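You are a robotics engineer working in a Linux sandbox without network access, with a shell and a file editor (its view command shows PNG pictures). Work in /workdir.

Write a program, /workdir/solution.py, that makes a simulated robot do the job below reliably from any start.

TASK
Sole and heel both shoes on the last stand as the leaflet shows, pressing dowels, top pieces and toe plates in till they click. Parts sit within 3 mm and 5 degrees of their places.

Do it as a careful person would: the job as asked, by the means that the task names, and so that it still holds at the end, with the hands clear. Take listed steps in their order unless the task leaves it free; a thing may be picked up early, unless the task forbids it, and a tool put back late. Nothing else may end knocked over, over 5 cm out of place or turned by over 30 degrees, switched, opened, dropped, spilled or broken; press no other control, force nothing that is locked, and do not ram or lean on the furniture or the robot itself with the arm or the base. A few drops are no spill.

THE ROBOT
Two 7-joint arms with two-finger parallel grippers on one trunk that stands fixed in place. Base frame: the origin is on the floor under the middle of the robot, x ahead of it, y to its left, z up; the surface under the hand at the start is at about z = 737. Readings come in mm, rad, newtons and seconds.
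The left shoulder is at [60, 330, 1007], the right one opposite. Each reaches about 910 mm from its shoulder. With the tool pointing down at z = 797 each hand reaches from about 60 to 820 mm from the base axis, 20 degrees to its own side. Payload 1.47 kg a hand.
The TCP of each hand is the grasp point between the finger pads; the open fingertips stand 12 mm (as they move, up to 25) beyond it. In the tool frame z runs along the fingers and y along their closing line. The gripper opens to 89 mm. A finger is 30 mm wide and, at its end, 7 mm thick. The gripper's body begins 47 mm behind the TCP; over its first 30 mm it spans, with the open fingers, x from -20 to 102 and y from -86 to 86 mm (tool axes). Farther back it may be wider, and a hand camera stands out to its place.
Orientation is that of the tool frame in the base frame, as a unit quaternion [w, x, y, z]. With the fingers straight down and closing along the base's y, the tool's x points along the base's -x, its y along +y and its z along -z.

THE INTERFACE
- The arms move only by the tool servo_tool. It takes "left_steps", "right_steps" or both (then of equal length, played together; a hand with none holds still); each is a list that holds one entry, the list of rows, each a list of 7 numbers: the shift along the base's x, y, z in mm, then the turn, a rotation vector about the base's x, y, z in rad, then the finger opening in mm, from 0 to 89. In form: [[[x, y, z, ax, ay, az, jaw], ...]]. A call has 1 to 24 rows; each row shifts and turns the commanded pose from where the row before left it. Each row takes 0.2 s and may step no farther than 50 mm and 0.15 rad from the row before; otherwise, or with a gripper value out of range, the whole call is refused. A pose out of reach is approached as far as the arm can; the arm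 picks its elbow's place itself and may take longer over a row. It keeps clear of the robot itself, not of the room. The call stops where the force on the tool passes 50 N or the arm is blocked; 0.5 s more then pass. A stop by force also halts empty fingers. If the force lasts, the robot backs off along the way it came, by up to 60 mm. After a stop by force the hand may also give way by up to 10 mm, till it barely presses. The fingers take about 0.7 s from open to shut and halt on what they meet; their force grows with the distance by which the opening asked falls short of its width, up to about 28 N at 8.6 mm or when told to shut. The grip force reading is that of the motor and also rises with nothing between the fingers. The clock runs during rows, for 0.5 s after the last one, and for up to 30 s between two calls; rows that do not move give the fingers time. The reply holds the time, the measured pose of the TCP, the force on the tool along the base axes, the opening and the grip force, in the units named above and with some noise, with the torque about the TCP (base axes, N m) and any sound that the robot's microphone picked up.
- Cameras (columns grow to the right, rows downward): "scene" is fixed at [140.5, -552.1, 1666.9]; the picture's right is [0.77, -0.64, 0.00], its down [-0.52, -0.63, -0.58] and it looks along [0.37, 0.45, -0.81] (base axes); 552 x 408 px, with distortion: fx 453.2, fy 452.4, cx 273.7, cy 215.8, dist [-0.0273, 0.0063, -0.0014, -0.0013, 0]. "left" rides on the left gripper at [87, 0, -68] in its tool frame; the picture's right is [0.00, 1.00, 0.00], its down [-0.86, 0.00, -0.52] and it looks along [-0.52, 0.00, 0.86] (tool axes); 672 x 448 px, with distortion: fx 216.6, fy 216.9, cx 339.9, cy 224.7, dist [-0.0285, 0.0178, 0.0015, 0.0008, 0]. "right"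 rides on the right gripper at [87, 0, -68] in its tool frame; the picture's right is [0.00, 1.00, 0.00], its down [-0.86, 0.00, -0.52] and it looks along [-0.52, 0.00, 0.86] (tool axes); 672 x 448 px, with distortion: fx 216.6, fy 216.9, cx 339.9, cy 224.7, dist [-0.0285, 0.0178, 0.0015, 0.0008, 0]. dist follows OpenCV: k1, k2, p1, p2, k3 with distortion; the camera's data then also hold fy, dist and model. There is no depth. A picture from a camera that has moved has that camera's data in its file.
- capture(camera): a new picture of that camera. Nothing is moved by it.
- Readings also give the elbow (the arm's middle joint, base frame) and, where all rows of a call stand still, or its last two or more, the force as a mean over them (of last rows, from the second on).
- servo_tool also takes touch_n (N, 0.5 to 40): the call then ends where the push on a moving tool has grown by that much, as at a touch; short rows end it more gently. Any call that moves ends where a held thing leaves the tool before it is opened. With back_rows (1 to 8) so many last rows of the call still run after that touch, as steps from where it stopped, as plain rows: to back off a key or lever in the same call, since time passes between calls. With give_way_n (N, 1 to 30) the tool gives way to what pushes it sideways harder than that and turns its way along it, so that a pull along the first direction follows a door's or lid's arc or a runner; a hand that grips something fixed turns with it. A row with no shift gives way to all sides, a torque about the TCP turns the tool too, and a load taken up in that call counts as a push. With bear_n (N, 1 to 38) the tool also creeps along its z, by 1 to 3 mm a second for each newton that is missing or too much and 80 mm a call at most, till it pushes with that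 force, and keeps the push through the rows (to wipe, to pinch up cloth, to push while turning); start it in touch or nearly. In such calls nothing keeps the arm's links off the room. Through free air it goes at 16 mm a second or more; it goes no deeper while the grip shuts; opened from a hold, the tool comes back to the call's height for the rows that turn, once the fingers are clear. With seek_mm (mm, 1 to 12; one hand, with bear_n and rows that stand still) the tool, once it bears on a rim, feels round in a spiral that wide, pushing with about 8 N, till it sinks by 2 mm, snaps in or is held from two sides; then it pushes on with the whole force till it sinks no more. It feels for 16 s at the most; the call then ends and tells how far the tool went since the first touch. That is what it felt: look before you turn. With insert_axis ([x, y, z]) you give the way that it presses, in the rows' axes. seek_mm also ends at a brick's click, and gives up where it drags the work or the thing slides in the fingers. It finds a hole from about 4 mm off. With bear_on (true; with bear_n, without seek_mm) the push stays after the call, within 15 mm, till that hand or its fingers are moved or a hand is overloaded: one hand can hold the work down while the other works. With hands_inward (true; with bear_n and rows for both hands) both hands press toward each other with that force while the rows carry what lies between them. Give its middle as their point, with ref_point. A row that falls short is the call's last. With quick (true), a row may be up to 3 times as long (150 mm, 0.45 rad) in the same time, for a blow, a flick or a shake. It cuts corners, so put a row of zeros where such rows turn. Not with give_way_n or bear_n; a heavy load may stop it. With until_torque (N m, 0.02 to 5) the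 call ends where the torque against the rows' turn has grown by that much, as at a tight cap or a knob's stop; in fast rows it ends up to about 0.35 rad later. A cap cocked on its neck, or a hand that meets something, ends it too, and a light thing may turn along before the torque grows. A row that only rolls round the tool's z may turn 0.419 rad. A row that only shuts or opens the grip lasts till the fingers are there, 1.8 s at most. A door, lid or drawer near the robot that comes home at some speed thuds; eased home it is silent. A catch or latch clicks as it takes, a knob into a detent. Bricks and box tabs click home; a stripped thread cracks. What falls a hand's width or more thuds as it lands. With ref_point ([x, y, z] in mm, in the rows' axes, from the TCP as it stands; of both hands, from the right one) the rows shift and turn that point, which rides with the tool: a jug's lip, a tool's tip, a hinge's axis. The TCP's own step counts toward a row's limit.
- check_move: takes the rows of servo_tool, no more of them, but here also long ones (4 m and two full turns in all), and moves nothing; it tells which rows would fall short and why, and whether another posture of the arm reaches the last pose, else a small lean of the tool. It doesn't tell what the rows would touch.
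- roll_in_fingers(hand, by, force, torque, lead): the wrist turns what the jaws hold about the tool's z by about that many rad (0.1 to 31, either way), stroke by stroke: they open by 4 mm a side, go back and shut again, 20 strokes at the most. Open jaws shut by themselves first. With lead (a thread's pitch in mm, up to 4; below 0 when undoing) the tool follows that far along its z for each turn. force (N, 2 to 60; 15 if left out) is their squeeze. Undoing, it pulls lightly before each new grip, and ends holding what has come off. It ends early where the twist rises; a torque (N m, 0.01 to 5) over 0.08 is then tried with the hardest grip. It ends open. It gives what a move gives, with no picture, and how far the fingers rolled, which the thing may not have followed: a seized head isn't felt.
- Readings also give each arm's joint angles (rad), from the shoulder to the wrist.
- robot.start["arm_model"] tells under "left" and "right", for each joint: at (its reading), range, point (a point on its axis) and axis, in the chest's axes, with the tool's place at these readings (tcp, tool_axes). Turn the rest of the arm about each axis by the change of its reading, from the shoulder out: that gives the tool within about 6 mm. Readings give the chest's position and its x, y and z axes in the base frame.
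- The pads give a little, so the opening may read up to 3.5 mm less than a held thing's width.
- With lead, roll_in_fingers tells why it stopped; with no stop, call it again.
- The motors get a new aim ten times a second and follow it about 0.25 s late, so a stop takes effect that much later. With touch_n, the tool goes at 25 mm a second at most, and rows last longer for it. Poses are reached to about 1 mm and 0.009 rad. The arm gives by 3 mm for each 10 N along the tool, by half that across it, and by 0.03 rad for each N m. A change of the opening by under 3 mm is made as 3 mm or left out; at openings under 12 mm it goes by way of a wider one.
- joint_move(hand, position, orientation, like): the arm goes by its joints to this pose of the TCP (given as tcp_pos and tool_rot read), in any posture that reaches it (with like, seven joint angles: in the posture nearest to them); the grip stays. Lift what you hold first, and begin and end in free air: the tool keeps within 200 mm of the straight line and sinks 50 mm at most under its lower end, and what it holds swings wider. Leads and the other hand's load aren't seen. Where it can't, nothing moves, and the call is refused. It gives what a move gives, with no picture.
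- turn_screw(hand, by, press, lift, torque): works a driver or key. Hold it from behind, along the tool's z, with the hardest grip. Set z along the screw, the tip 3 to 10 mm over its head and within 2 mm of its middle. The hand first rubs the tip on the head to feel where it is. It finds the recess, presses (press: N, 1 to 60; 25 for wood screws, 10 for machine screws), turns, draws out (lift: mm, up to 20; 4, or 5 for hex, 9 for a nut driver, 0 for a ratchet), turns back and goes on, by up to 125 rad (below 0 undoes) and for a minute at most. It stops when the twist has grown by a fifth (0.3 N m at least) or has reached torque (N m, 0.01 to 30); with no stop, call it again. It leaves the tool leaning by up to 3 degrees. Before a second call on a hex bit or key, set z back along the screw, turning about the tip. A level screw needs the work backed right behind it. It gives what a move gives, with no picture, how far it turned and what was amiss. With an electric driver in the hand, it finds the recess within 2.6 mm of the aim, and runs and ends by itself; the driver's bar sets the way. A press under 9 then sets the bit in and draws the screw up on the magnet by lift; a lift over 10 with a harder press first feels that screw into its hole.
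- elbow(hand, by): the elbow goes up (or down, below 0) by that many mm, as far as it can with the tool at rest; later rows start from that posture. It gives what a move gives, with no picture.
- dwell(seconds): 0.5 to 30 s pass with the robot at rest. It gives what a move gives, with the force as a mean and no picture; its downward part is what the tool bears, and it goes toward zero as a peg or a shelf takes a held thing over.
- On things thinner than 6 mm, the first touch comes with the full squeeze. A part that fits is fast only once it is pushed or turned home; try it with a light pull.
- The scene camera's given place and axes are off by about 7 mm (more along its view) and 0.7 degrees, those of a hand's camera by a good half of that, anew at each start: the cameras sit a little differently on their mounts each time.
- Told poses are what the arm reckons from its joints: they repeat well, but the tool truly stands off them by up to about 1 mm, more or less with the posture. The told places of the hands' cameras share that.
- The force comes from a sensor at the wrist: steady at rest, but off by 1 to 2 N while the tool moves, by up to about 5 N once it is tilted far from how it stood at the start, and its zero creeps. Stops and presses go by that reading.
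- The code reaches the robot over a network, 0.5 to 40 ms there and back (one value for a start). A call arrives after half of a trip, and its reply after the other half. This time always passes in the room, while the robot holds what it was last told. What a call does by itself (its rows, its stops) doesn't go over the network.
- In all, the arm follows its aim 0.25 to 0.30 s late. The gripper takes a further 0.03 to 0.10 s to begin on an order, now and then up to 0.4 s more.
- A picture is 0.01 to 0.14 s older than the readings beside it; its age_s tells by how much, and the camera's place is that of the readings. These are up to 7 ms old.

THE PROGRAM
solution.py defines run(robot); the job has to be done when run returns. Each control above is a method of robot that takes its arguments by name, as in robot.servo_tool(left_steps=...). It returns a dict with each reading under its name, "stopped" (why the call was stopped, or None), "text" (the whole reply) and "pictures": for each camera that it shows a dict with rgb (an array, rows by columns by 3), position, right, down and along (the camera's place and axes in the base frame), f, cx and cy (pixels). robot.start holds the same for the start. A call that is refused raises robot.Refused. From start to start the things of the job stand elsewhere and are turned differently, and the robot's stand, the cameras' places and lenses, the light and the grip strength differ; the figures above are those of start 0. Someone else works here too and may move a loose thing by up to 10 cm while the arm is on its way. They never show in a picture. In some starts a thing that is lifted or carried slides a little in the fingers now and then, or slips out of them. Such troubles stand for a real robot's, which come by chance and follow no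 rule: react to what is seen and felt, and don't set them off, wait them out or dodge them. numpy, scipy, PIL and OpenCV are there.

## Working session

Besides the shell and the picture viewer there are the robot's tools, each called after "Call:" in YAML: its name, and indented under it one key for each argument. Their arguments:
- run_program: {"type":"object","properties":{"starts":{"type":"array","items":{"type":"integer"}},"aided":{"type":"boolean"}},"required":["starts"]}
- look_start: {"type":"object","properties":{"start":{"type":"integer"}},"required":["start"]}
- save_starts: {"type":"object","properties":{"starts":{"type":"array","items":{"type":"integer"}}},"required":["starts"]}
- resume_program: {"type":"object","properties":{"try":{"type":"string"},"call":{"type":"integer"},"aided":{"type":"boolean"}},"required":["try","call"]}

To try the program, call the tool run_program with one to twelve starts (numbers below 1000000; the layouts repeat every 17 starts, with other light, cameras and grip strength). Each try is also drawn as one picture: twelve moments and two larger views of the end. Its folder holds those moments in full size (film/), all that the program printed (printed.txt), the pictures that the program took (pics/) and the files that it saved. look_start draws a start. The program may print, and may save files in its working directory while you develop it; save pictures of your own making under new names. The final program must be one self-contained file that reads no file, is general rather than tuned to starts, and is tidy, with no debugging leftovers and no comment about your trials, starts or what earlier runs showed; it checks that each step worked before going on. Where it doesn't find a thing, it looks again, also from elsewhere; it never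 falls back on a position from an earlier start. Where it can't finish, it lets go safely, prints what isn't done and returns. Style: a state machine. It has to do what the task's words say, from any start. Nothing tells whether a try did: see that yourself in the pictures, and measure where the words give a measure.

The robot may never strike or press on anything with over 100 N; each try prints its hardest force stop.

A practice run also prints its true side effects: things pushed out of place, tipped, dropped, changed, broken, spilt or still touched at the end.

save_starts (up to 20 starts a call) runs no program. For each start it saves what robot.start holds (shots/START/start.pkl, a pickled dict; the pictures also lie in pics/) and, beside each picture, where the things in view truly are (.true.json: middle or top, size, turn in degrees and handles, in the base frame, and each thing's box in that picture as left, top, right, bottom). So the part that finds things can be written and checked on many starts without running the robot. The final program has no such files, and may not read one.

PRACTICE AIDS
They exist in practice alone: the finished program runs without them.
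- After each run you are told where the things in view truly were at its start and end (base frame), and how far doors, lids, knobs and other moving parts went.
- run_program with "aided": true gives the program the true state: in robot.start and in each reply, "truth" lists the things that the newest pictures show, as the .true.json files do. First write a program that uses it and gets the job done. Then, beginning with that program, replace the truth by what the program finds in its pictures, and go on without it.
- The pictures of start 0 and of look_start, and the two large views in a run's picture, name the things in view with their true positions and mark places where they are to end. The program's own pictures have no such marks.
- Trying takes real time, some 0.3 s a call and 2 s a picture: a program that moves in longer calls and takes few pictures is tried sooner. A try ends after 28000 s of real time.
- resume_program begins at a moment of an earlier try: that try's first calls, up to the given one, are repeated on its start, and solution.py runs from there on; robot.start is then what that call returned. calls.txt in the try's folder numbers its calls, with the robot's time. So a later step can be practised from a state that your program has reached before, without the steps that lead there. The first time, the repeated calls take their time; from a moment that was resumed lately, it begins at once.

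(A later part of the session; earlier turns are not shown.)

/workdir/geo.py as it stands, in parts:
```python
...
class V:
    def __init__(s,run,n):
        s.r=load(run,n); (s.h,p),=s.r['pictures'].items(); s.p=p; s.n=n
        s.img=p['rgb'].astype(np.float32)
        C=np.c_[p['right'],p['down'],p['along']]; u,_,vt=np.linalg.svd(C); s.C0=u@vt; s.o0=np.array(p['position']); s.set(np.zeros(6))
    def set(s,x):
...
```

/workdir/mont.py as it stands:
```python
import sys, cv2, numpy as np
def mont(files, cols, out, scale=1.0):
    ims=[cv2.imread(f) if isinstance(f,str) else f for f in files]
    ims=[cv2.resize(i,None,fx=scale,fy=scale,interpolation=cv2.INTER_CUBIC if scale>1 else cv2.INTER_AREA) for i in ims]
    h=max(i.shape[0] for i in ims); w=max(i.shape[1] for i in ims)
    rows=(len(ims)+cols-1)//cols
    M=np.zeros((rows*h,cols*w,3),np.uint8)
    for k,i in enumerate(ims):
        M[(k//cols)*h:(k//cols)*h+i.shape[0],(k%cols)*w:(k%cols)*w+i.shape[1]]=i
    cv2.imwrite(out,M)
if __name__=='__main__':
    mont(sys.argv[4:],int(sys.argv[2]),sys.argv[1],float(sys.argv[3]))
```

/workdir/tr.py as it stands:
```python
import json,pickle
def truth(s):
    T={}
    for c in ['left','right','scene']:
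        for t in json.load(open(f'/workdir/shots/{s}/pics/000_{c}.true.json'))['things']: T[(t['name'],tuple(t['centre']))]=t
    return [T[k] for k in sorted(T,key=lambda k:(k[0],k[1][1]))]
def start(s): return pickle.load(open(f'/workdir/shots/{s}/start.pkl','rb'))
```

View /workdir/v/a.png

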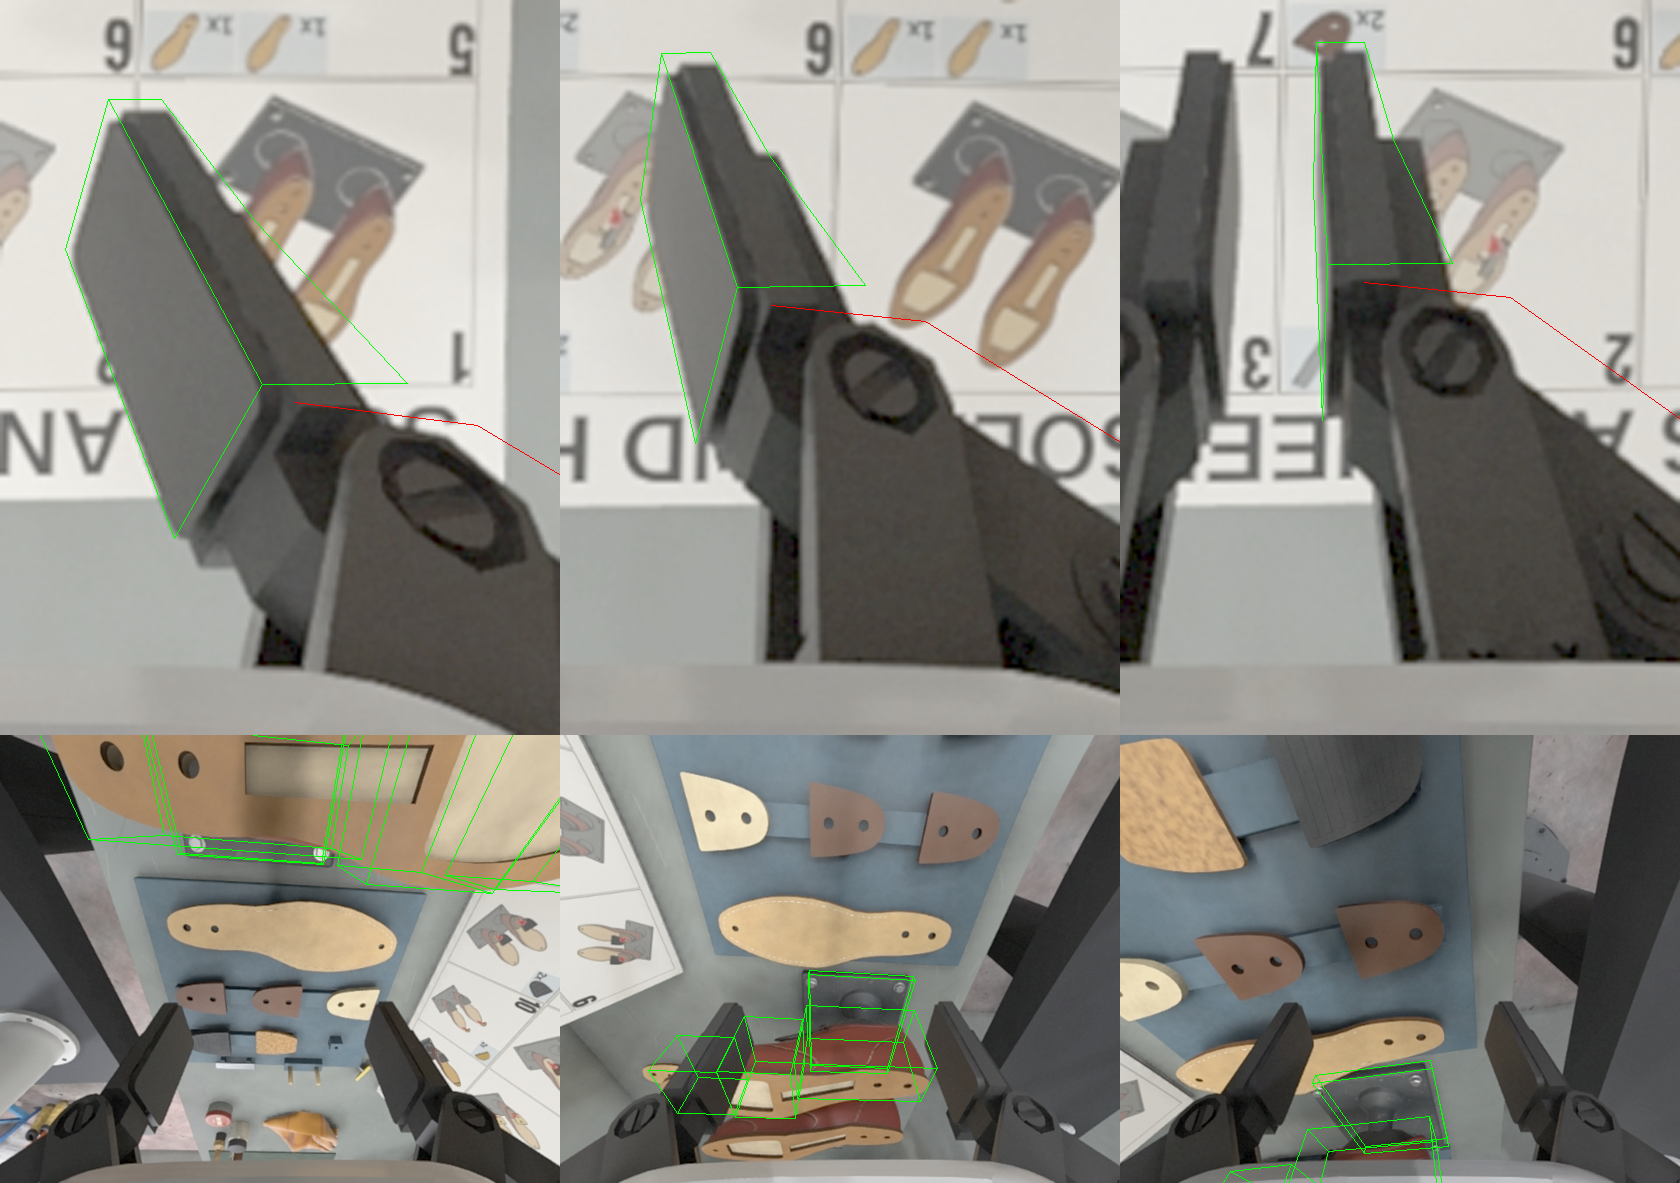

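```bash
cd /workdir; mkdir -p src; cat > src/a_geometry.py <<'E'
"""Sole and heel the two shoes on the last stand, step by step as the leaflet shows.

Each hand first calibrates its camera on the shoes and surveys its half of the bench.  A state
machine then takes every part through find, grasp, carry, insert, press and verify.  Parts are
found by fitting their outlines to colour edges in the hand cameras' pictures.
Lengths are in mm, angles in degrees, poses are 4 x 4 matrices in the base frame.
"""
import itertools
from collections import namedtuple

import cv2
import numpy as np
from scipy.interpolate import PchipInterpolator
from scipy.spatial.transform import Rotation

# ---------------------------------------------------------------- poses

UP = np.array([0.0, 0.0, 1.0])
inverse = np.linalg.inv


def norm(v):
    return np.linalg.norm(v, axis=-1)


def unit(v):
    return v / (norm(v)[..., None] + 1e-12)


def turn_matrix(vector):
    return cv2.Rodrigues(np.radians(np.asarray(vector, float)))[0]


def turn_vector(matrix):
    return np.degrees(Rotation.from_matrix(matrix[:3, :3]).as_rotvec())


def pose_of(rotation, position):
    pose = np.eye(4)
    pose[:3, :3], pose[:3, 3] = rotation, position
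    return pose


def frame(x=0.0, y=0.0, z=0.0, yaw=0.0, pitch=0.0, roll=0.0):
    rotation = turn_matrix([0, 0, yaw]) @ turn_matrix([0, pitch, 0]) @ turn_matrix([roll, 0, 0])
    return pose_of(rotation, [x, y, z])


def apply(pose, points):
    return np.asarray(points, float) @ pose[:3, :3].T + pose[:3, 3]


def shifted(pose, shift):
    return pose_of(pose[:3, :3], pose[:3, 3] + shift)


def turned(pose, vector, about):
    rotation = turn_matrix(vector)
    return pose_of(rotation, about - rotation @ about) @ pose


def blend(a, b, share):
    rotation = turn_matrix(share * turn_vector(b @ inverse(a))) @ a[:3, :3]
    return pose_of(rotation, a[:3, 3] + share * (b[:3, 3] - a[:3, 3]))


def angle_between(a, b):
    return np.degrees(np.arccos(np.clip(unit(a) @ unit(b), -1, 1)))


def swing(a, b):
    """The shortest turn that takes direction a to direction b."""
    return unit(np.cross(a, b)) * angle_between(a, b)


def yaw_of(pose):
    return np.degrees(np.arctan2(pose[1, 0], pose[0, 0]))


def tilt_of(pose):
    return angle_between(pose[:3, 2], UP)


def grid(*axes):
    return np.array(list(itertools.product(*axes)), float)


class Box:
    """An obstacle: the box between two corners, given in the axes of a pose."""

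    def __init__(self, pose, a, b):
        a, b = np.array(a, float), np.array(b, float)
        self.pose = pose @ frame(*(a + b) / 2)
        self.half = abs(b - a) / 2

    def distance(self, points):
        out = abs((points - self.pose[:3, 3]) @ self.pose[:3, :3]) - self.half
        return norm(np.maximum(out, 0)) + np.minimum(out.max(-1), 0)

    def points(self):
        return apply(self.pose, grid(*[np.linspace(-1, 1, 5)] * 3) * self.half)


E
cat > src/b_shapes.py <<'E'
# ---------------------------------------------------------------- the things of the job
# A shoe's axes: origin in its rear heel hole, x to the toe, z up.  Outlines are those of the
# right-hand shoe, as rows of (x, least y, greatest y); the left-hand shoe is its mirror image.

SOLE_OUTLINE = [
    (-20.6, -3, 3), (-20, -6.6, 6.6), (-19, -9.2, 9.4), (-17, -12.1, 12.2), (-14, -14.7, 14.8),
    (-10, -17, 17.1), (-5, -19.2, 19.3), (0, -20.8, 21), (10, -23.2, 23.5), (20, -24.6, 25.4),
    (30, -25.4, 26.8), (40, -25.4, 27.6), (50, -24.8, 28), (60, -24, 28.1), (70, -23.6, 28.6),
    (80, -24.4, 29.9), (90, -26.5, 31.9), (100, -29.8, 34.7), (110, -33.3, 37.1),
    (120, -36.3, 38.6), (130, -38.1, 39), (140, -38.9, 38.6), (150, -39.1, 37.5),
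    (160, -38.8, 36.2), (170, -37.6, 33.9), (180, -35.7, 30.7), (190, -33.1, 26.8),
    (200, -29.9, 22.2), (210, -25.8, 16.5), (216, -22.5, 12.1), (220, -19.3, 8.3),
    (222, -16.7, 5.5), (223.5, -13.7, 1.7), (224.4, -8.5, -3)]
CORK_OUTLINE = [
    (130.9, -22.5, 22.8), (132, -24.2, 24.7), (133, -25.1, 25.5), (135, -25.7, 26.2),
    (140, -26.2, 26), (147, -26.4, 25.4), (154, -26.4, 24.4), (161, -26, 23.2), (168, -25.2, 21.4),
    (175, -23.9, 19.3), (182, -22, 16.5), (188, -20.3, 14.1), (191, -19, 12.5), (192, -18.1, 11.6),
    (193, -16, 9.5)]
HEEL_OUTLINE = [(x, -y, y) for x, y in [
    (-18.1, 1.5), (-17.5, 5), (-16, 9), (-14, 12.1), (-11, 15.2), (-7, 17.8), (-2, 19.8), (4, 21.6),
    (12, 23.3), (20, 24.6), (28, 25.7), (36, 26.5), (43, 27), (45, 26.5), (46, 25)]]
PLATE_OUTLINE = [(x, -y, y) for x, y in [
    (-9.3, 19.7), (-7, 19.7), (-3, 19.4), (-1, 19), (1, 18.3), (3, 17.1), (5, 15.6), (7, 13.4),
    (8.5, 11.2), (10, 8.1), (11, 4.8), (11.4, 1.5)]]
DOWEL_HOLES = (0.0, 30.0)
TOE_HOLE = (209.0, -4.1)
WAIST = (51.0, 125.0)                     # the shoe rises between these two x
RISE = 15.0
SLOPE = np.degrees(np.arctan2(RISE, WAIST[1] - WAIST[0]))
SHOE_SPACING = 120.0
SHOE_HEIGHT = 124.5                       # heel seat over the bench
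MAT_HEIGHT, RAIL_HEIGHT = 6.0, 18.0
MIRROR = {"right": 1, "left": -1}

# Colours are (warmth, greenness, brightness) against the bench's: see tone_of.
Colour = namedtuple("Colour", "middle spread")
# A grip: the point between the pads, the closing line's yaw and the face's pitch there, the
# width, how far the fingertips reach below that point, and how unwelcome the grip is.
Grip = namedtuple("Grip", "at yaw pitch width bite cost")


def rise(x):
    return np.interp(x, WAIST, (0.0, RISE))


def outline(rows, mirror=1, shift=0.0):
    """The smooth, counter-clockwise loop through rows of (x, least y, greatest y)."""
    rows = np.array(rows, float)
    x = np.interp(np.arange(0, len(rows) - 0.9, 1 / 3), np.arange(len(rows)), rows[:, 0])
    y = PchipInterpolator(rows[:, 0], rows[:, 1:])(x)
    loop = np.r_[np.c_[x, y[:, 0]], np.c_[x, y[:, 1]][::-1]]
    return (loop * [1, mirror] + [0, shift])[::mirror]


def rectangle(x0, x1, y0, y1):
    return np.array([[x0, y0], [x1, y0], [x1, y1], [x0, y1]], float)


def circle(x, y, radius, count=24):
    angle = np.linspace(0, 2 * np.pi, count, endpoint=False)
    return np.c_[x + radius * np.cos(angle), y + radius * np.sin(angle)]


def along_loop(loop, step, least, carried=None):
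    """Evenly spaced points of a loop (or of values carried along it) and its outward normals."""
    sides = np.roll(loop, -1, 0) - loop
    lengths = norm(sides) + 1e-9
    ends = np.cumsum(lengths)
    count = int(max(least, ends[-1] / step))
    at = (np.arange(count) + 0.5) * ends[-1] / count
    i = np.searchsorted(ends, at)
    share = ((at - ends[i]) / lengths[i] + 1)[:, None]
    values = loop if carried is None else carried
    points = values[i] + share * (np.roll(values, -1, 0)[i] - values[i])
    return points, unit(np.c_[sides[i, 1], -sides[i, 0]])


def grown(loop, by):
    points, normals = along_loop(loop, 1.0, 12)
    return points + by * normals


class Shape:
    """What is known of a thing's form and colour, in its own axes."""

    def __init__(self, cloud, colour, grips):
        self.cloud, self.colour, self.grips = cloud, colour, grips
        self.low, self.high = cloud.min(0), cloud.max(0)
        self.middle = (self.low + self.high) / 2
        self.radius = norm(cloud - self.middle).max()

    def centre(self, pose):
        return apply(pose, self.middle)

    def box(self, pose):
        return Box(pose, self.low, self.high)


class Sheet(Shape):
    """A flat or bent sheet, known by the edges of its upper face."""

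    def __init__(self, loops, holes, thick, colour, grips=(), bent=False, step=2.0):
        self.loops, self.holes, self.thick = loops, holes, thick
        height = rise if bent else np.zeros_like
        samples = [along_loop(loop, step, 10) for loop in loops + [h[::-1] for h in holes]]
        flat, normal = (np.concatenate(s) for s in zip(*samples))

        def lifted(xy):
            return np.c_[xy, height(xy[:, 0])]

        self.rim = lifted(flat)
        self.ahead = lifted(flat + 0.2 * np.c_[-normal[:, 1], normal[:, 0]])
        self.inner = lifted(flat - 2.5 * normal)
        super().__init__(np.r_[self.rim, self.rim - thick * UP], colour, grips)

    def contour(self, view, pose):
        """The points that show as edges, their outward normals in the picture, and weights."""
        rim, ahead, inner, foot = view.project(
            apply(pose, [self.rim, self.ahead, self.inner, self.rim - self.thick * UP]))
        normal = unit(ahead - rim)[:, ::-1] * [1, -1]
        normal *= np.sign(((rim - inner) * normal).sum(1))[:, None]
        wall = ((foot - rim) * normal).sum(1)
        return self.rim, normal, np.where((wall > 0.3) & (wall < 2.2), 0.3, 1.0)


class Solid(Shape):
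    """A small convex body, known by its silhouette; rests are the pitches it can lie at."""

    def __init__(self, layers, colour, grips, rests, peg=0.0):
        self.corners = np.concatenate([np.c_[loop, np.full(len(loop), z)] for loop, z in layers])
        self.rests = rests
        self.inner = 0.5 * (self.corners + self.corners.mean(0))
        foot = self.corners[:, 2].min() - peg
        super().__init__(np.r_[self.corners, [foot * UP]], colour, grips)
        self.middle = (self.corners.min(0) + self.corners.max(0)) / 2

    def contour(self, view, pose):
        seen = view.project(apply(pose, self.corners))
        hull = cv2.convexHull(seen.astype(np.float32), returnPoints=False)[:, 0]
        points, normal = along_loop(seen[hull], np.inf, 64, self.corners[hull])
        return points, normal, np.ones(len(points))


def stand_shape():
    loops, holes = [], []
    for mirror in MIRROR.values():
        y = -mirror * SHOE_SPACING / 2
        loops.append(grown(outline(SOLE_OUTLINE, mirror, y), -0.15))
        holes += [circle(x, y, 4.05) for x in DOWEL_HOLES]
        holes += [circle(TOE_HOLE[0], y + mirror * TOE_HOLE[1], 2.8),
                  rectangle(53.1, 120.9, y - 8.25, y + 8.25),
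                  grown(outline(CORK_OUTLINE, mirror, y), 0.65)]
    return Sheet(loops, holes, 4.0, Colour((0.78, -0.03, 0.1), (0.2, 0.12, 0.8)), bent=True, step=4.0)


def sole_shape(mirror):
    holes = HEEL_HOLES + [circle(TOE_HOLE[0], mirror * TOE_HOLE[1], 2.9)]
    grips = [Grip((68, mirror * 2.7, rise(68)), 90, -SLOPE, 54.5, 4.5, 0),
             Grip((138, 0, RISE), 90, 0, 77.8, 4.5, 30)]
    return Sheet([outline(SOLE_OUTLINE, mirror)], holes, 5.0,
                 Colour((0.63, 0.08, 0.4), (0.15, 0.1, 0.7)), grips, bent=True, step=3.0)


def cork_shape(mirror):
    grips = [Grip((162, mirror * -3.0, 0), 0, 0, 62.2, 2.4, 0),
             Grip((140, 0, 0), 90, 0, 52.3, 2.8, 25)]
    return Sheet([outline(CORK_OUTLINE, mirror)], [], 4.0,
                 Colour((0.78, 0.07, 0.15), (0.16, 0.1, 0.7)), grips)


HEEL_HOLES = [circle(x, 0, 4.2) for x in DOWEL_HOLES]
HEEL_GRIPS = [Grip((14, 0, 0), 0, 0, 64.0, 4.5, 0), Grip((40, 0, 0), 90, 0, 54.0, 4.8, 35)]
STAND = stand_shape()
SOLES = {side: sole_shape(mirror) for side, mirror in MIRROR.items()}
CORKS = {side: cork_shape(mirror) for side, mirror in MIRROR.items()}
SHANK = Sheet([rectangle(-33.6, 33.6, -7.4, 7.4)], [], 3.5,
              Colour((-0.04, -0.07, 0.2), (0.14, 0.09, 1.2)), [Grip((0, 0, 0), 90, 0, 14.8, 2.2, 0)])
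DARK_LIFT = Sheet([outline(HEEL_OUTLINE)], HEEL_HOLES, 6.0,
                  Colour((0.55, -0.2, -0.4), (0.24, 0.11, 0.7)), HEEL_GRIPS)
PALE_LIFT = Sheet([outline(HEEL_OUTLINE)], HEEL_HOLES, 6.0,
                  Colour((0.36, 0.09, 0.6), (0.15, 0.1, 0.7)), HEEL_GRIPS)
TOP_PIECE = Sheet([outline(HEEL_OUTLINE)], [], 9.0,
                  Colour((-0.03, -0.08, -0.55), (0.13, 0.08, 0.7)), HEEL_GRIPS)
DOWEL = Solid([(circle(0, 0, r), z) for r, z in ((2.6, 20), (4, 18.5), (4, -18.5), (2.6, -20))],
              Colour((0.52, 0.06, 0.1), (0.22, 0.13, 0.9)), [], rests=(0, 90))
TOE_PLATE = Solid([(outline(PLATE_OUTLINE), z) for z in (0, -4)],
                  Colour((1.2, 0.62, 0.1), (0.6, 0.36, 1.5)),
                  [Grip((-5.5, 0, 0), 90, 0, 39.5, 3.6, 0), Grip((1, 0, 0), 0, 0, 20.7, 3.6, 5)],
                  rests=(0, 49, -53, 180), peg=12.0)
MAT = Sheet([rectangle(-160, 160, -155, 155)], [], MAT_HEIGHT,
            Colour((-0.42, 0.04, -0.3), (0.17, 0.12, 0.8)), step=8.0)
LEAFLET = Sheet([rectangle(0, 315, -210, 210)], [], 0.0,
                Colour((0.03, -0.09, 0.85), (0.15, 0.1, 0.4)), step=10.0)
LEAFLET_LEAN = -60.0


E
cat > src/c_vision.py <<'E'
# ---------------------------------------------------------------- seeing

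Sighting = namedtuple("Sighting", "pose quality seen")


def tone_of(rgb):
    log = np.log(np.maximum(rgb, 0) + 6.0)
    red, green, blue = log[..., 0], log[..., 1], log[..., 2]
    return np.stack([red - blue, 2 * green - red - blue, (red + green + blue) / 3], -1)


def bench_tone(rgb):
    """The tone of the grey-green bench and walls, which fill most of a wide view."""
    tone = tone_of(cv2.blur(rgb, (3, 3))[:380:3, ::3].astype(np.float32)).reshape(-1, 3)
    level = np.median(tone[:, 2])
    grey = (abs(tone[:, 0]) < 0.3) & (tone[:, 1] > 0) & (abs(tone[:, 2] - level) < 0.6)
    return np.median(tone[grey] if grey.any() else tone, 0)


def likeness(tone, colour):
    off = (tone - np.float32(colour.middle)) / np.float32(colour.spread)
    return 1 / (1 + (off * off).sum(-1) ** 2)


def sample(image, uv, method=cv2.INTER_LINEAR):
    uv = np.clip(uv, -50, 2000).astype(np.float32)
    if uv.ndim == 2:
        return cv2.remap(image, uv[None], None, method)[0]
    return cv2.remap(image, uv, None, method)


def tip_reach(opening):
    """How far the fingertips stand beyond the TCP; the fingers swing on 55 mm links."""
    return np.sqrt(55.0 ** 2 - (opening / 2 - 8.94) ** 2) - 29.7


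def finger_blocks(opening):
    """Point sets, in the tool's axes, whose hulls cover the gripper in its own camera."""
    half, tip = opening / 2, tip_reach(opening)
    blocks = [grid((-38, 38), (-55, 55), (-78, -90))]
    for side in (-1, 1):
        pad = np.r_[grid((-15, 15), (half, half + 7.5), (tip,)),
                    grid((-15, 15), (half, half + 11), (tip - 18, tip - 40))]
        links = np.r_[grid((-17, 17), (half + 2, half + 16), (tip - 39,)),
                      grid((-17, 17), (half + 40,), (tip - 58,)),
                      grid((-17, 17), (10, 60), (-80,))]
        blocks += [pad * [1, side, 1], links * [1, side, 1]]
    return blocks


class View:
    """A picture from a hand camera; fix is the camera's true pose in its told one."""

    def __init__(self, picture, fix, grey, tool, opening):
        self.rgb = np.ascontiguousarray(picture["rgb"], np.float32)
        self.tone = tone_of(cv2.GaussianBlur(self.rgb, (0, 0), 0.7)) - grey
        axes = np.column_stack([picture[k] for k in ("right", "down", "along")])
        self.told = pose_of(Rotation.from_matrix(axes).as_matrix(), picture["position"])
        self.pose = self.told @ fix
        self.focal = np.array([picture["f"], picture.get("fy", picture["f"])])
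        self.middle = np.array([picture["cx"], picture["cy"]])
        self.lens = np.array(picture.get("dist", np.zeros(5)), float)
        self.tool, self.opening = tool, opening
        self.clear = np.ones(self.rgb.shape[:2], np.float32)
        self.hide([apply(tool, block) for block in finger_blocks(opening)])

    def project(self, points):
        local = (points - self.pose[:3, 3]) @ self.pose[:3, :3]
        depth = np.maximum(local[..., 2], 1.0)
        x, y = local[..., 0] / depth, local[..., 1] / depth
        r = np.minimum(x * x + y * y, 5.0)
        k1, k2, p1, p2, k3 = self.lens
        gain = 1 + r * (k1 + r * (k2 + r * k3)) + 2 * np.clip(p1 * y + p2 * x, -0.02, 0.02)
        return np.stack([x * gain + p2 * r, y * gain + p1 * r], -1) * self.focal + self.middle

    def on_level(self, uv, z):
        """The point at height z that shows at the pixel uv."""
        plain = (np.array(uv, float) - self.middle) / self.focal
        plain = cv2.undistortPoints(plain.reshape(1, 1, 2), np.eye(3), self.lens).ravel()
        ray = self.pose[:3, :3] @ np.r_[plain, 1]
        return self.pose[:3, 3] + ray * (z - self.pose[2, 3]) / min(ray[2], -1e-3)

    def scale(self, point):
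        """Pixels to the mm at a point."""
        return self.focal[0] / max((point - self.pose[:3, 3]) @ self.pose[:3, 2], 40.0)

    def hide(self, blocks):
        """Mark as unseen whatever lies behind the hulls of these point sets."""
        for points in blocks:
            points = points[(points - self.pose[:3, 3]) @ self.pose[:3, 2] > 8]
            if len(points) > 2:
                hull = cv2.convexHull(self.project(points).round().astype(np.int32))
                cv2.fillConvexPoly(self.clear, hull, 0)
                cv2.polylines(self.clear, [hull], True, 0, 2)
        return self


def find_edges(view, shape, pose, reach):
    """Look along the contour's normals, reach pixels each way, for the edge of the shape.

    Gives the contour's points, where they were found, their normals, their weights (nought where
    no edge shows) and which of them are in sight.
    """
    points, normal, weight = shape.contour(view, pose)
    at = view.project(apply(pose, points))
    steps = np.arange(-reach - 2, reach + 2.01, 0.5)
    lines = at[:, None] + steps[:, None] * normal[:, None]
    aside = normal[:, None, ::-1] * [0.8, -0.8]
    rgb = sum(sample(view.rgb, lines + k * aside, cv2.INTER_CUBIC) for k in (-1, 0, 1)) / 3
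    inner = view.project(apply(pose, shape.inner))
    tones = sample(view.tone, inner)
    own = (likeness(tones, shape.colour) > 0.3) & (sample(view.clear, inner) > 0.9)
    colour = shape.colour
    if isinstance(shape, Sheet) and own.sum() > 8:
        colour = Colour(np.median(tones[own], 0), np.array(colour.spread) * [1, 1, 0.8])
    like = likeness(sample(view.tone, lines), colour)
    slope = norm(rgb[:, 4:] - rgb[:, :-4])
    before, peak, after = slope[:, 1:-3], slope[:, 2:-2], slope[:, 3:-1]
    score = like[:, :-8] * (1 - 0.6 * like[:, 8:]) * peak / (peak + 20)
    score *= (peak >= before) & (peak >= after) & (peak > 7)
    steps = steps[4:-4]
    best = np.arange(len(at)), np.argmax(score * np.exp(-0.7 * (steps / reach) ** 2), 1)
    bend = np.maximum(2 * peak[best] - before[best] - after[best], 1e-3)
    offset = steps[best[1]] + np.clip(0.25 * (after[best] - before[best]) / bend, -0.3, 0.3)
    found = at + offset[:, None] * normal
    in_sight = np.minimum(sample(view.clear, at + 2 * normal), sample(view.clear, at - 2 * normal)) > 0.9
    weight = weight * np.clip((score[best] - 0.04) / 0.12, 0, 1) * (sample(view.clear, found) > 0.9)
    return points, found, normal, weight * in_sight, in_sight


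def edge_slopes(view, points, normal):
    """How fast points move along their normals in the picture as they move in space."""
    at = view.project(points)
    moved = view.project(points + 0.1 * np.eye(3)[:, None])
    return at, 10 * ((moved - at) * normal).sum(2).T


def fit(shape, views, guess, slack, reach=3.0, axes=np.eye(3)):
    """Fit a shape's pose to the edges in the views, starting up to reach mm off.

    slack tells how far the pose may be from the guess: three shifts and three turns, along the
    columns of axes.  The last view is taken as exact; the others may each be a little off.
    """
    size = 7 + 3 * (len(views) - 1)
    stiffness = 1 / np.r_[slack, 0.25, [0.4] * (size - 7)] ** 2
    state, pose, start = np.zeros(size), guess, shape.centre(guess)
    for share in (1.0, 0.7, 0.45, 0.25, 0.0, 0.0):
        rows, misses, weights, widths, sights = [], [], [], [], []
        for i, view in enumerate(reversed(views)):
            own = slice(4 + 3 * i, 7 + 3 * i)
            placed = shifted(pose, state[own]) if i else pose
            pixels = np.clip(np.round(share * reach * view.scale(start)), 2, 24)
            points, found, normal, weight, in_sight = find_edges(view, shape, placed, pixels)
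            points = apply(placed, points)
            at, slopes = edge_slopes(view, points, normal)
            row = np.zeros((len(points), size))
            row[:, :3] = slopes @ axes
            row[:, 3:6] = np.radians(np.cross(points - shape.centre(placed), slopes)) @ axes
            row[:, 6] = 1
            if i:
                row[:, own] = slopes
            rows.append(row)
            misses.append(((found - at) * normal).sum(1) - state[6])
            weights.append(weight)
            widths.append(np.full(len(points), 0.3 * pixels))
            sights.append(in_sight)
        rows, misses, weights, widths, sights = map(
            np.concatenate, (rows, misses, weights, widths, sights))
        step = np.zeros(size)
        for _ in range(4):
            trust = weights / (1 + ((misses - rows @ step) / widths) ** 2) / np.maximum(widths, 0.8) ** 2
            step = np.linalg.solve(rows.T @ (rows * trust[:, None]) + np.diag(stiffness),
                                   rows.T @ (trust * misses) - stiffness * state)
        state += step
        pose = shifted(turned(pose, axes @ step[3:6], shape.centre(pose)), axes @ step[:3])
    hits = np.minimum(weights / 0.3, 1) / (1 + ((misses - rows @ step) / 0.9) ** 4)
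    return Sighting(pose, hits.sum() / (sights.sum() + 3), sights.mean())


def sheet_guesses(shape, view, plane, radius, yaws, count):
    """The best places for a sheet's upper face in a plane, within radius of its origin."""
    cell = max(1.0, shape.radius / 40, radius / 130)
    half = int(shape.radius / cell) + 5
    span = int(radius / cell) + half
    y, x = np.mgrid[-span:span + 1, -span:span + 1] * cell
    uv = view.project(apply(plane, np.dstack([x, y, 0 * x])))
    field = sample((likeness(view.tone, shape.colour) - 0.5) * view.clear, uv)
    scores = []
    for yaw in yaws:
        spin = turn_matrix([0, 0, yaw])[:2, :2]
        mask = np.zeros((2 * half + 1,) * 2, np.uint8)
        for loops, value in ((shape.loops, 1), (shape.holes, 0)):
            for loop in loops:
                corners = ((loop - shape.middle[:2]) @ spin.T / cell + half) * 16
                cv2.fillPoly(mask, [corners.round().astype(np.int32)], value, shift=4)
        ring = cv2.dilate(mask, np.ones((7, 7), np.uint8)) - mask
        template = np.float32(mask / mask.sum() - ring / ring.sum())
        scores.append(cv2.matchTemplate(field, template, cv2.TM_CCORR))
    which, score = np.argmax(scores, 0), np.max(scores, 0)
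    guesses = []
    while len(guesses) < count and score.max() > 0.12:
        row, column = np.unravel_index(np.argmax(score), score.shape)
        x, y = (np.array([column, row]) - span + half) * cell
        middle = frame(*-shape.middle - shape.thick / 2 * UP)
        guesses.append(plane @ frame(x, y, 0, yaws[which[row, column]]) @ middle)
        cv2.circle(score, (int(column), int(row)), int(15 / cell), 0, -1)
    return guesses


def solid_spots(shape, view, z):
    """Points at height z that show as patches of the shape's colour and about its size."""
    mask = np.uint8((likeness(view.tone, shape.colour) > 0.4) & (view.clear > 0))
    _, _, stats, middles = cv2.connectedComponentsWithStats(mask)
    spots = []
    for area, middle in zip(stats[1:, cv2.CC_STAT_AREA], middles[1:]):
        if area >= 10:
            spot = view.on_level(middle, z)
            if 25 < area / view.scale(spot) ** 2 < 1500:
                spots.append(spot)
    return spots


def calibrate(sightings, fix, stand, touch):
    """The camera's fix and the stand's pose that agree best with all the views of the stand.

    sightings are pairs of a view and the stand's pose as fitted in it; touch is the heel seat's
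    height as felt, or None.
    """
    edges = [(view,) + find_edges(view, STAND, pose, 2)[:4] for view, pose in sightings]

    def unpack(x):
        return fix @ pose_of(turn_matrix(x[3:6]), x[:3]), stand @ frame(*x[6:10])

    def misses(x):
        new_fix, new_stand = unpack(x)
        parts = []
        for (view, points, found, normal, weight), error in zip(edges, x[10:].reshape(-1, 6)):
            view.pose = view.told @ new_fix @ pose_of(turn_matrix(error[3:]), error[:3])
            parts.append(((view.project(apply(new_stand, points)) - found) * normal).sum(1) * weight)
        beliefs = np.r_[new_fix[:3, 3] / 7, turn_vector(new_fix) / 0.5,
                        (x[10:].reshape(-1, 6) / [0.3, 0.3, 0.3, 0.1, 0.1, 0.1]).ravel(),
                        0.0 if touch is None else (new_stand[2, 3] - touch) / 0.15]
        return np.concatenate(parts), beliefs

    x = np.zeros(10 + 6 * len(edges))
    for _ in range(5):
        seen, beliefs = misses(x)
        now = np.r_[seen, beliefs]
        slopes = np.stack([np.concatenate(misses(x + 0.01 * e)) - now for e in np.eye(len(x))], 1) * 100
        width = max(0.5, 2 * np.median(abs(seen[seen != 0])))
        trust = np.r_[2 / (1 + (seen / width) ** 2), np.ones(len(beliefs))]
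        x -= np.linalg.solve(slopes.T @ (slopes * trust[:, None]), slopes.T @ (trust * now))
    new_fix, new_stand = unpack(x)
    misses(x)
    return new_fix, new_stand


E
cat > t1.py <<'E'
import glob,time,sys
for f in sorted(glob.glob('src/[abc]_*.py')): exec(open(f).read())
from tr import *
from mont import mont
np.set_printoptions(precision=2,suppress=True,linewidth=200)
def toolpose(d,h):
    q=d[h+'_tool_rot']; return pose_of(Rotation.from_quat([*q[1:],q[0]]).as_matrix(),d[h+'_tcp_pos'])
def mk(d,h,fix=np.eye(4),grey=None): return View(d['pictures'][h],fix,bench_tone(d['pictures'][h]['rgb']) if grey is None else grey,toolpose(d,h),d[h+'_opening'])
def draw(im,v,shape,pose,c=(0,255,0),sc=1):
    for p in v.project(apply(pose,shape.contour(v,pose)[0])): cv2.circle(im,tuple(((p+.5)*sc-.5).round().astype(int)),0,c,-1)
if __name__=='__main__':
  ims=[]
  for s in range(34):
    d=start(s); out=[]
    for h in('left','right'):
        t=time.time(); v=mk(d,h)
        S=[fit(STAND,[v],g,[20,20,15,.7,.7,8],14) for g in sheet_guesses(STAND,v,frame(550,0,869),330,np.arange(0,360,6),2)]
        b=max(S,key=lambda s:s.quality); out.append(f'{b.pose[:3,3]} {yaw_of(b.pose):.1f} q{b.quality:.2f} s{b.seen:.2f} {time.time()-t:.1f}s')
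    print(s,*out)
E
python3 t1.py
```

```text
0 [397.03  36.49 870.52] -4.0 q0.89 s0.97 0.1s [389.42  36.8  861.29] -3.9 q0.97 s0.91 0.1s
1 [316.04  83.95 866.85] 2.7 q0.90 s1.00 0.1s [313.78  77.79 868.32] 3.1 q0.97 s0.96 0.1s
2 [401.99 -45.78 862.9 ] 1.2 q0.91 s0.84 0.1s [400.67 -49.9  866.2 ] 1.3 q0.96 s0.90 0.1s
3 [403.14   8.89 870.73] 6.3 q0.90 s0.76 0.1s [397.17  13.29 873.44] 7.0 q0.98 s0.90 0.1s
4 [403.55 -28.96 853.04] 1.7 q0.92 s1.00 0.1s [405.58 -30.58 850.89] 1.4 q0.98 s0.86 0.1s
5 [454.28 -17.19 861.54] 0.0 q0.94 s0.73 0.1s [453.42 -17.8  849.99] -0.5 q0.91 s0.85 0.1s
6 [546.69 107.69 861.71] 5.4 q0.90 s0.85 0.1s [543.38 103.86 859.61] 5.8 q0.93 s0.59 0.1s
7 [355.92   5.37 860.91] 2.6 q0.91 s1.00 0.1s [346.77   5.28 862.38] 3.3 q0.98 s0.93 0.1s
8 [504.8  62.1 866.6] 5.3 q0.89 s0.72 0.1s [509.91  71.42 857.7 ] 5.2 q0.96 s0.57 0.1s
9 [473.16  48.24 870.19] -4.1 q0.88 s0.80 0.1s [472.45  49.74 867.36] -4.5 q0.94 s0.84 0.1s
10 [527.34  82.13 875.  ] 4.7 q0.92 s0.79 0.1s [521.46  82.11 881.21] 5.2 q0.96 s0.73 0.1s
11 [335.21 -25.42 857.57] -3.4 q0.92 s1.00 0.1s [340.62 -29.92 850.57] -3.3 q0.97 s0.93 0.1s
12 [ 377.18 -114.09  866.42] -4.0 q0.96 s1.00 0.1s [ 373.05 -115.6   864.72] -3.6 q0.98 s0.95 0.1s
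13 [431.03  16.4  878.54] 0.8 q0.93 s0.86 0.1s [426.14  19.72 882.08] 0.3 q0.96 s0.79 0.1s
14 [481.2   52.9  856.95] -6.2 q0.90 s0.76 0.1s [472.18  53.75 861.54] -6.1 q0.81 s0.70 0.1s
15 [378.26  93.94 866.48] -0.5 q0.89 s1.00 0.1s [375.79  95.09 870.37] -0.4 q0.95 s0.95 0.1s
16 [343.28 -81.25 868.84] -1.3 q0.95 s0.94 0.1s [345.16 -76.63 866.3 ] -0.9 q0.97 s1.00 0.1s
17 [403.5   44.12 853.35] -4.0 q0.87 s0.92 0.1s [398.15  34.12 861.6 ] -4.2 q0.98 s0.89 0.1s
18 [318.65  82.55 857.09] 2.6 q0.90 s1.00 0.1s [319.04  82.19 860.59] 3.1 q0.98 s0.93 0.1s
19 [399.23 -43.24 866.16] 1.3 q0.90 s1.00 0.1s [394.48 -47.01 861.91] 1.6 q0.95 s0.95 0.1s
20 [402.42  14.26 866.23] 6.7 q0.87 s0.93 0.1s [395.15  10.84 857.9 ] 6.4 q0.90 s0.94 0.1s
21 [409.8  -36.22 863.65] 1.4 q0.89 s0.83 0.1s [401.81 -25.39 860.73] 1.3 q0.98 s0.96 0.1s
22 [455.51 -17.63 864.12] -0.3 q0.88 s0.84 0.1s [459.97 -14.42 855.12] 0.5 q0.89 s0.76 0.1s
23 [547.96 104.94 855.4 ] 5.3 q0.88 s0.70 0.1s [542.15 109.03 860.72] 5.3 q0.92 s0.52 0.1s
24 [361.     5.78 859.85] 2.6 q0.93 s0.95 0.1s [357.78   7.74 863.25] 2.8 q0.99 s0.93 0.1s
25 [512.5   67.57 871.28] 5.3 q0.88 s0.80 0.1s [500.38  69.28 869.32] 5.4 q0.95 s0.81 0.1s
26 [471.43  52.57 866.02] -4.6 q0.94 s0.76 0.1s [472.65  54.74 862.05] -4.5 q0.98 s0.74 0.1s
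27 [528.2   77.45 865.16] 4.6 q0.91 s1.00 0.1s [523.32  81.73 866.47] 4.7 q0.86 s0.72 0.1s
28 [344.38 -24.95 855.51] -3.5 q0.88 s1.00 0.1s [331.31 -30.15 860.61] -2.9 q0.84 s0.99 0.1s
29 [ 381.2  -110.25  871.1 ] -3.9 q0.92 s0.89 0.1s [ 382.85 -112.55  862.22] -3.9 q0.98 s0.93 0.1s
30 [435.46  15.63 852.46] 0.1 q0.93 s0.87 0.1s [434.94  20.49 859.02] 0.5 q0.98 s0.80 0.1s
31 [484.53  46.09 858.83] -6.1 q0.90 s0.92 0.1s [482.29  49.3  853.52] -5.7 q0.96 s0.78 0.1s
32 [377.11  92.47 865.08] -0.4 q0.89 s0.98 0.1s [371.83  97.59 867.83] -0.3 q0.97 s0.89 0.1s
33 [344.43 -77.09 869.99] -1.2 q0.90 s1.00 0.1s [342.39 -80.93 865.3 ] -0.6 q0.91 s0.98 0.1s
```

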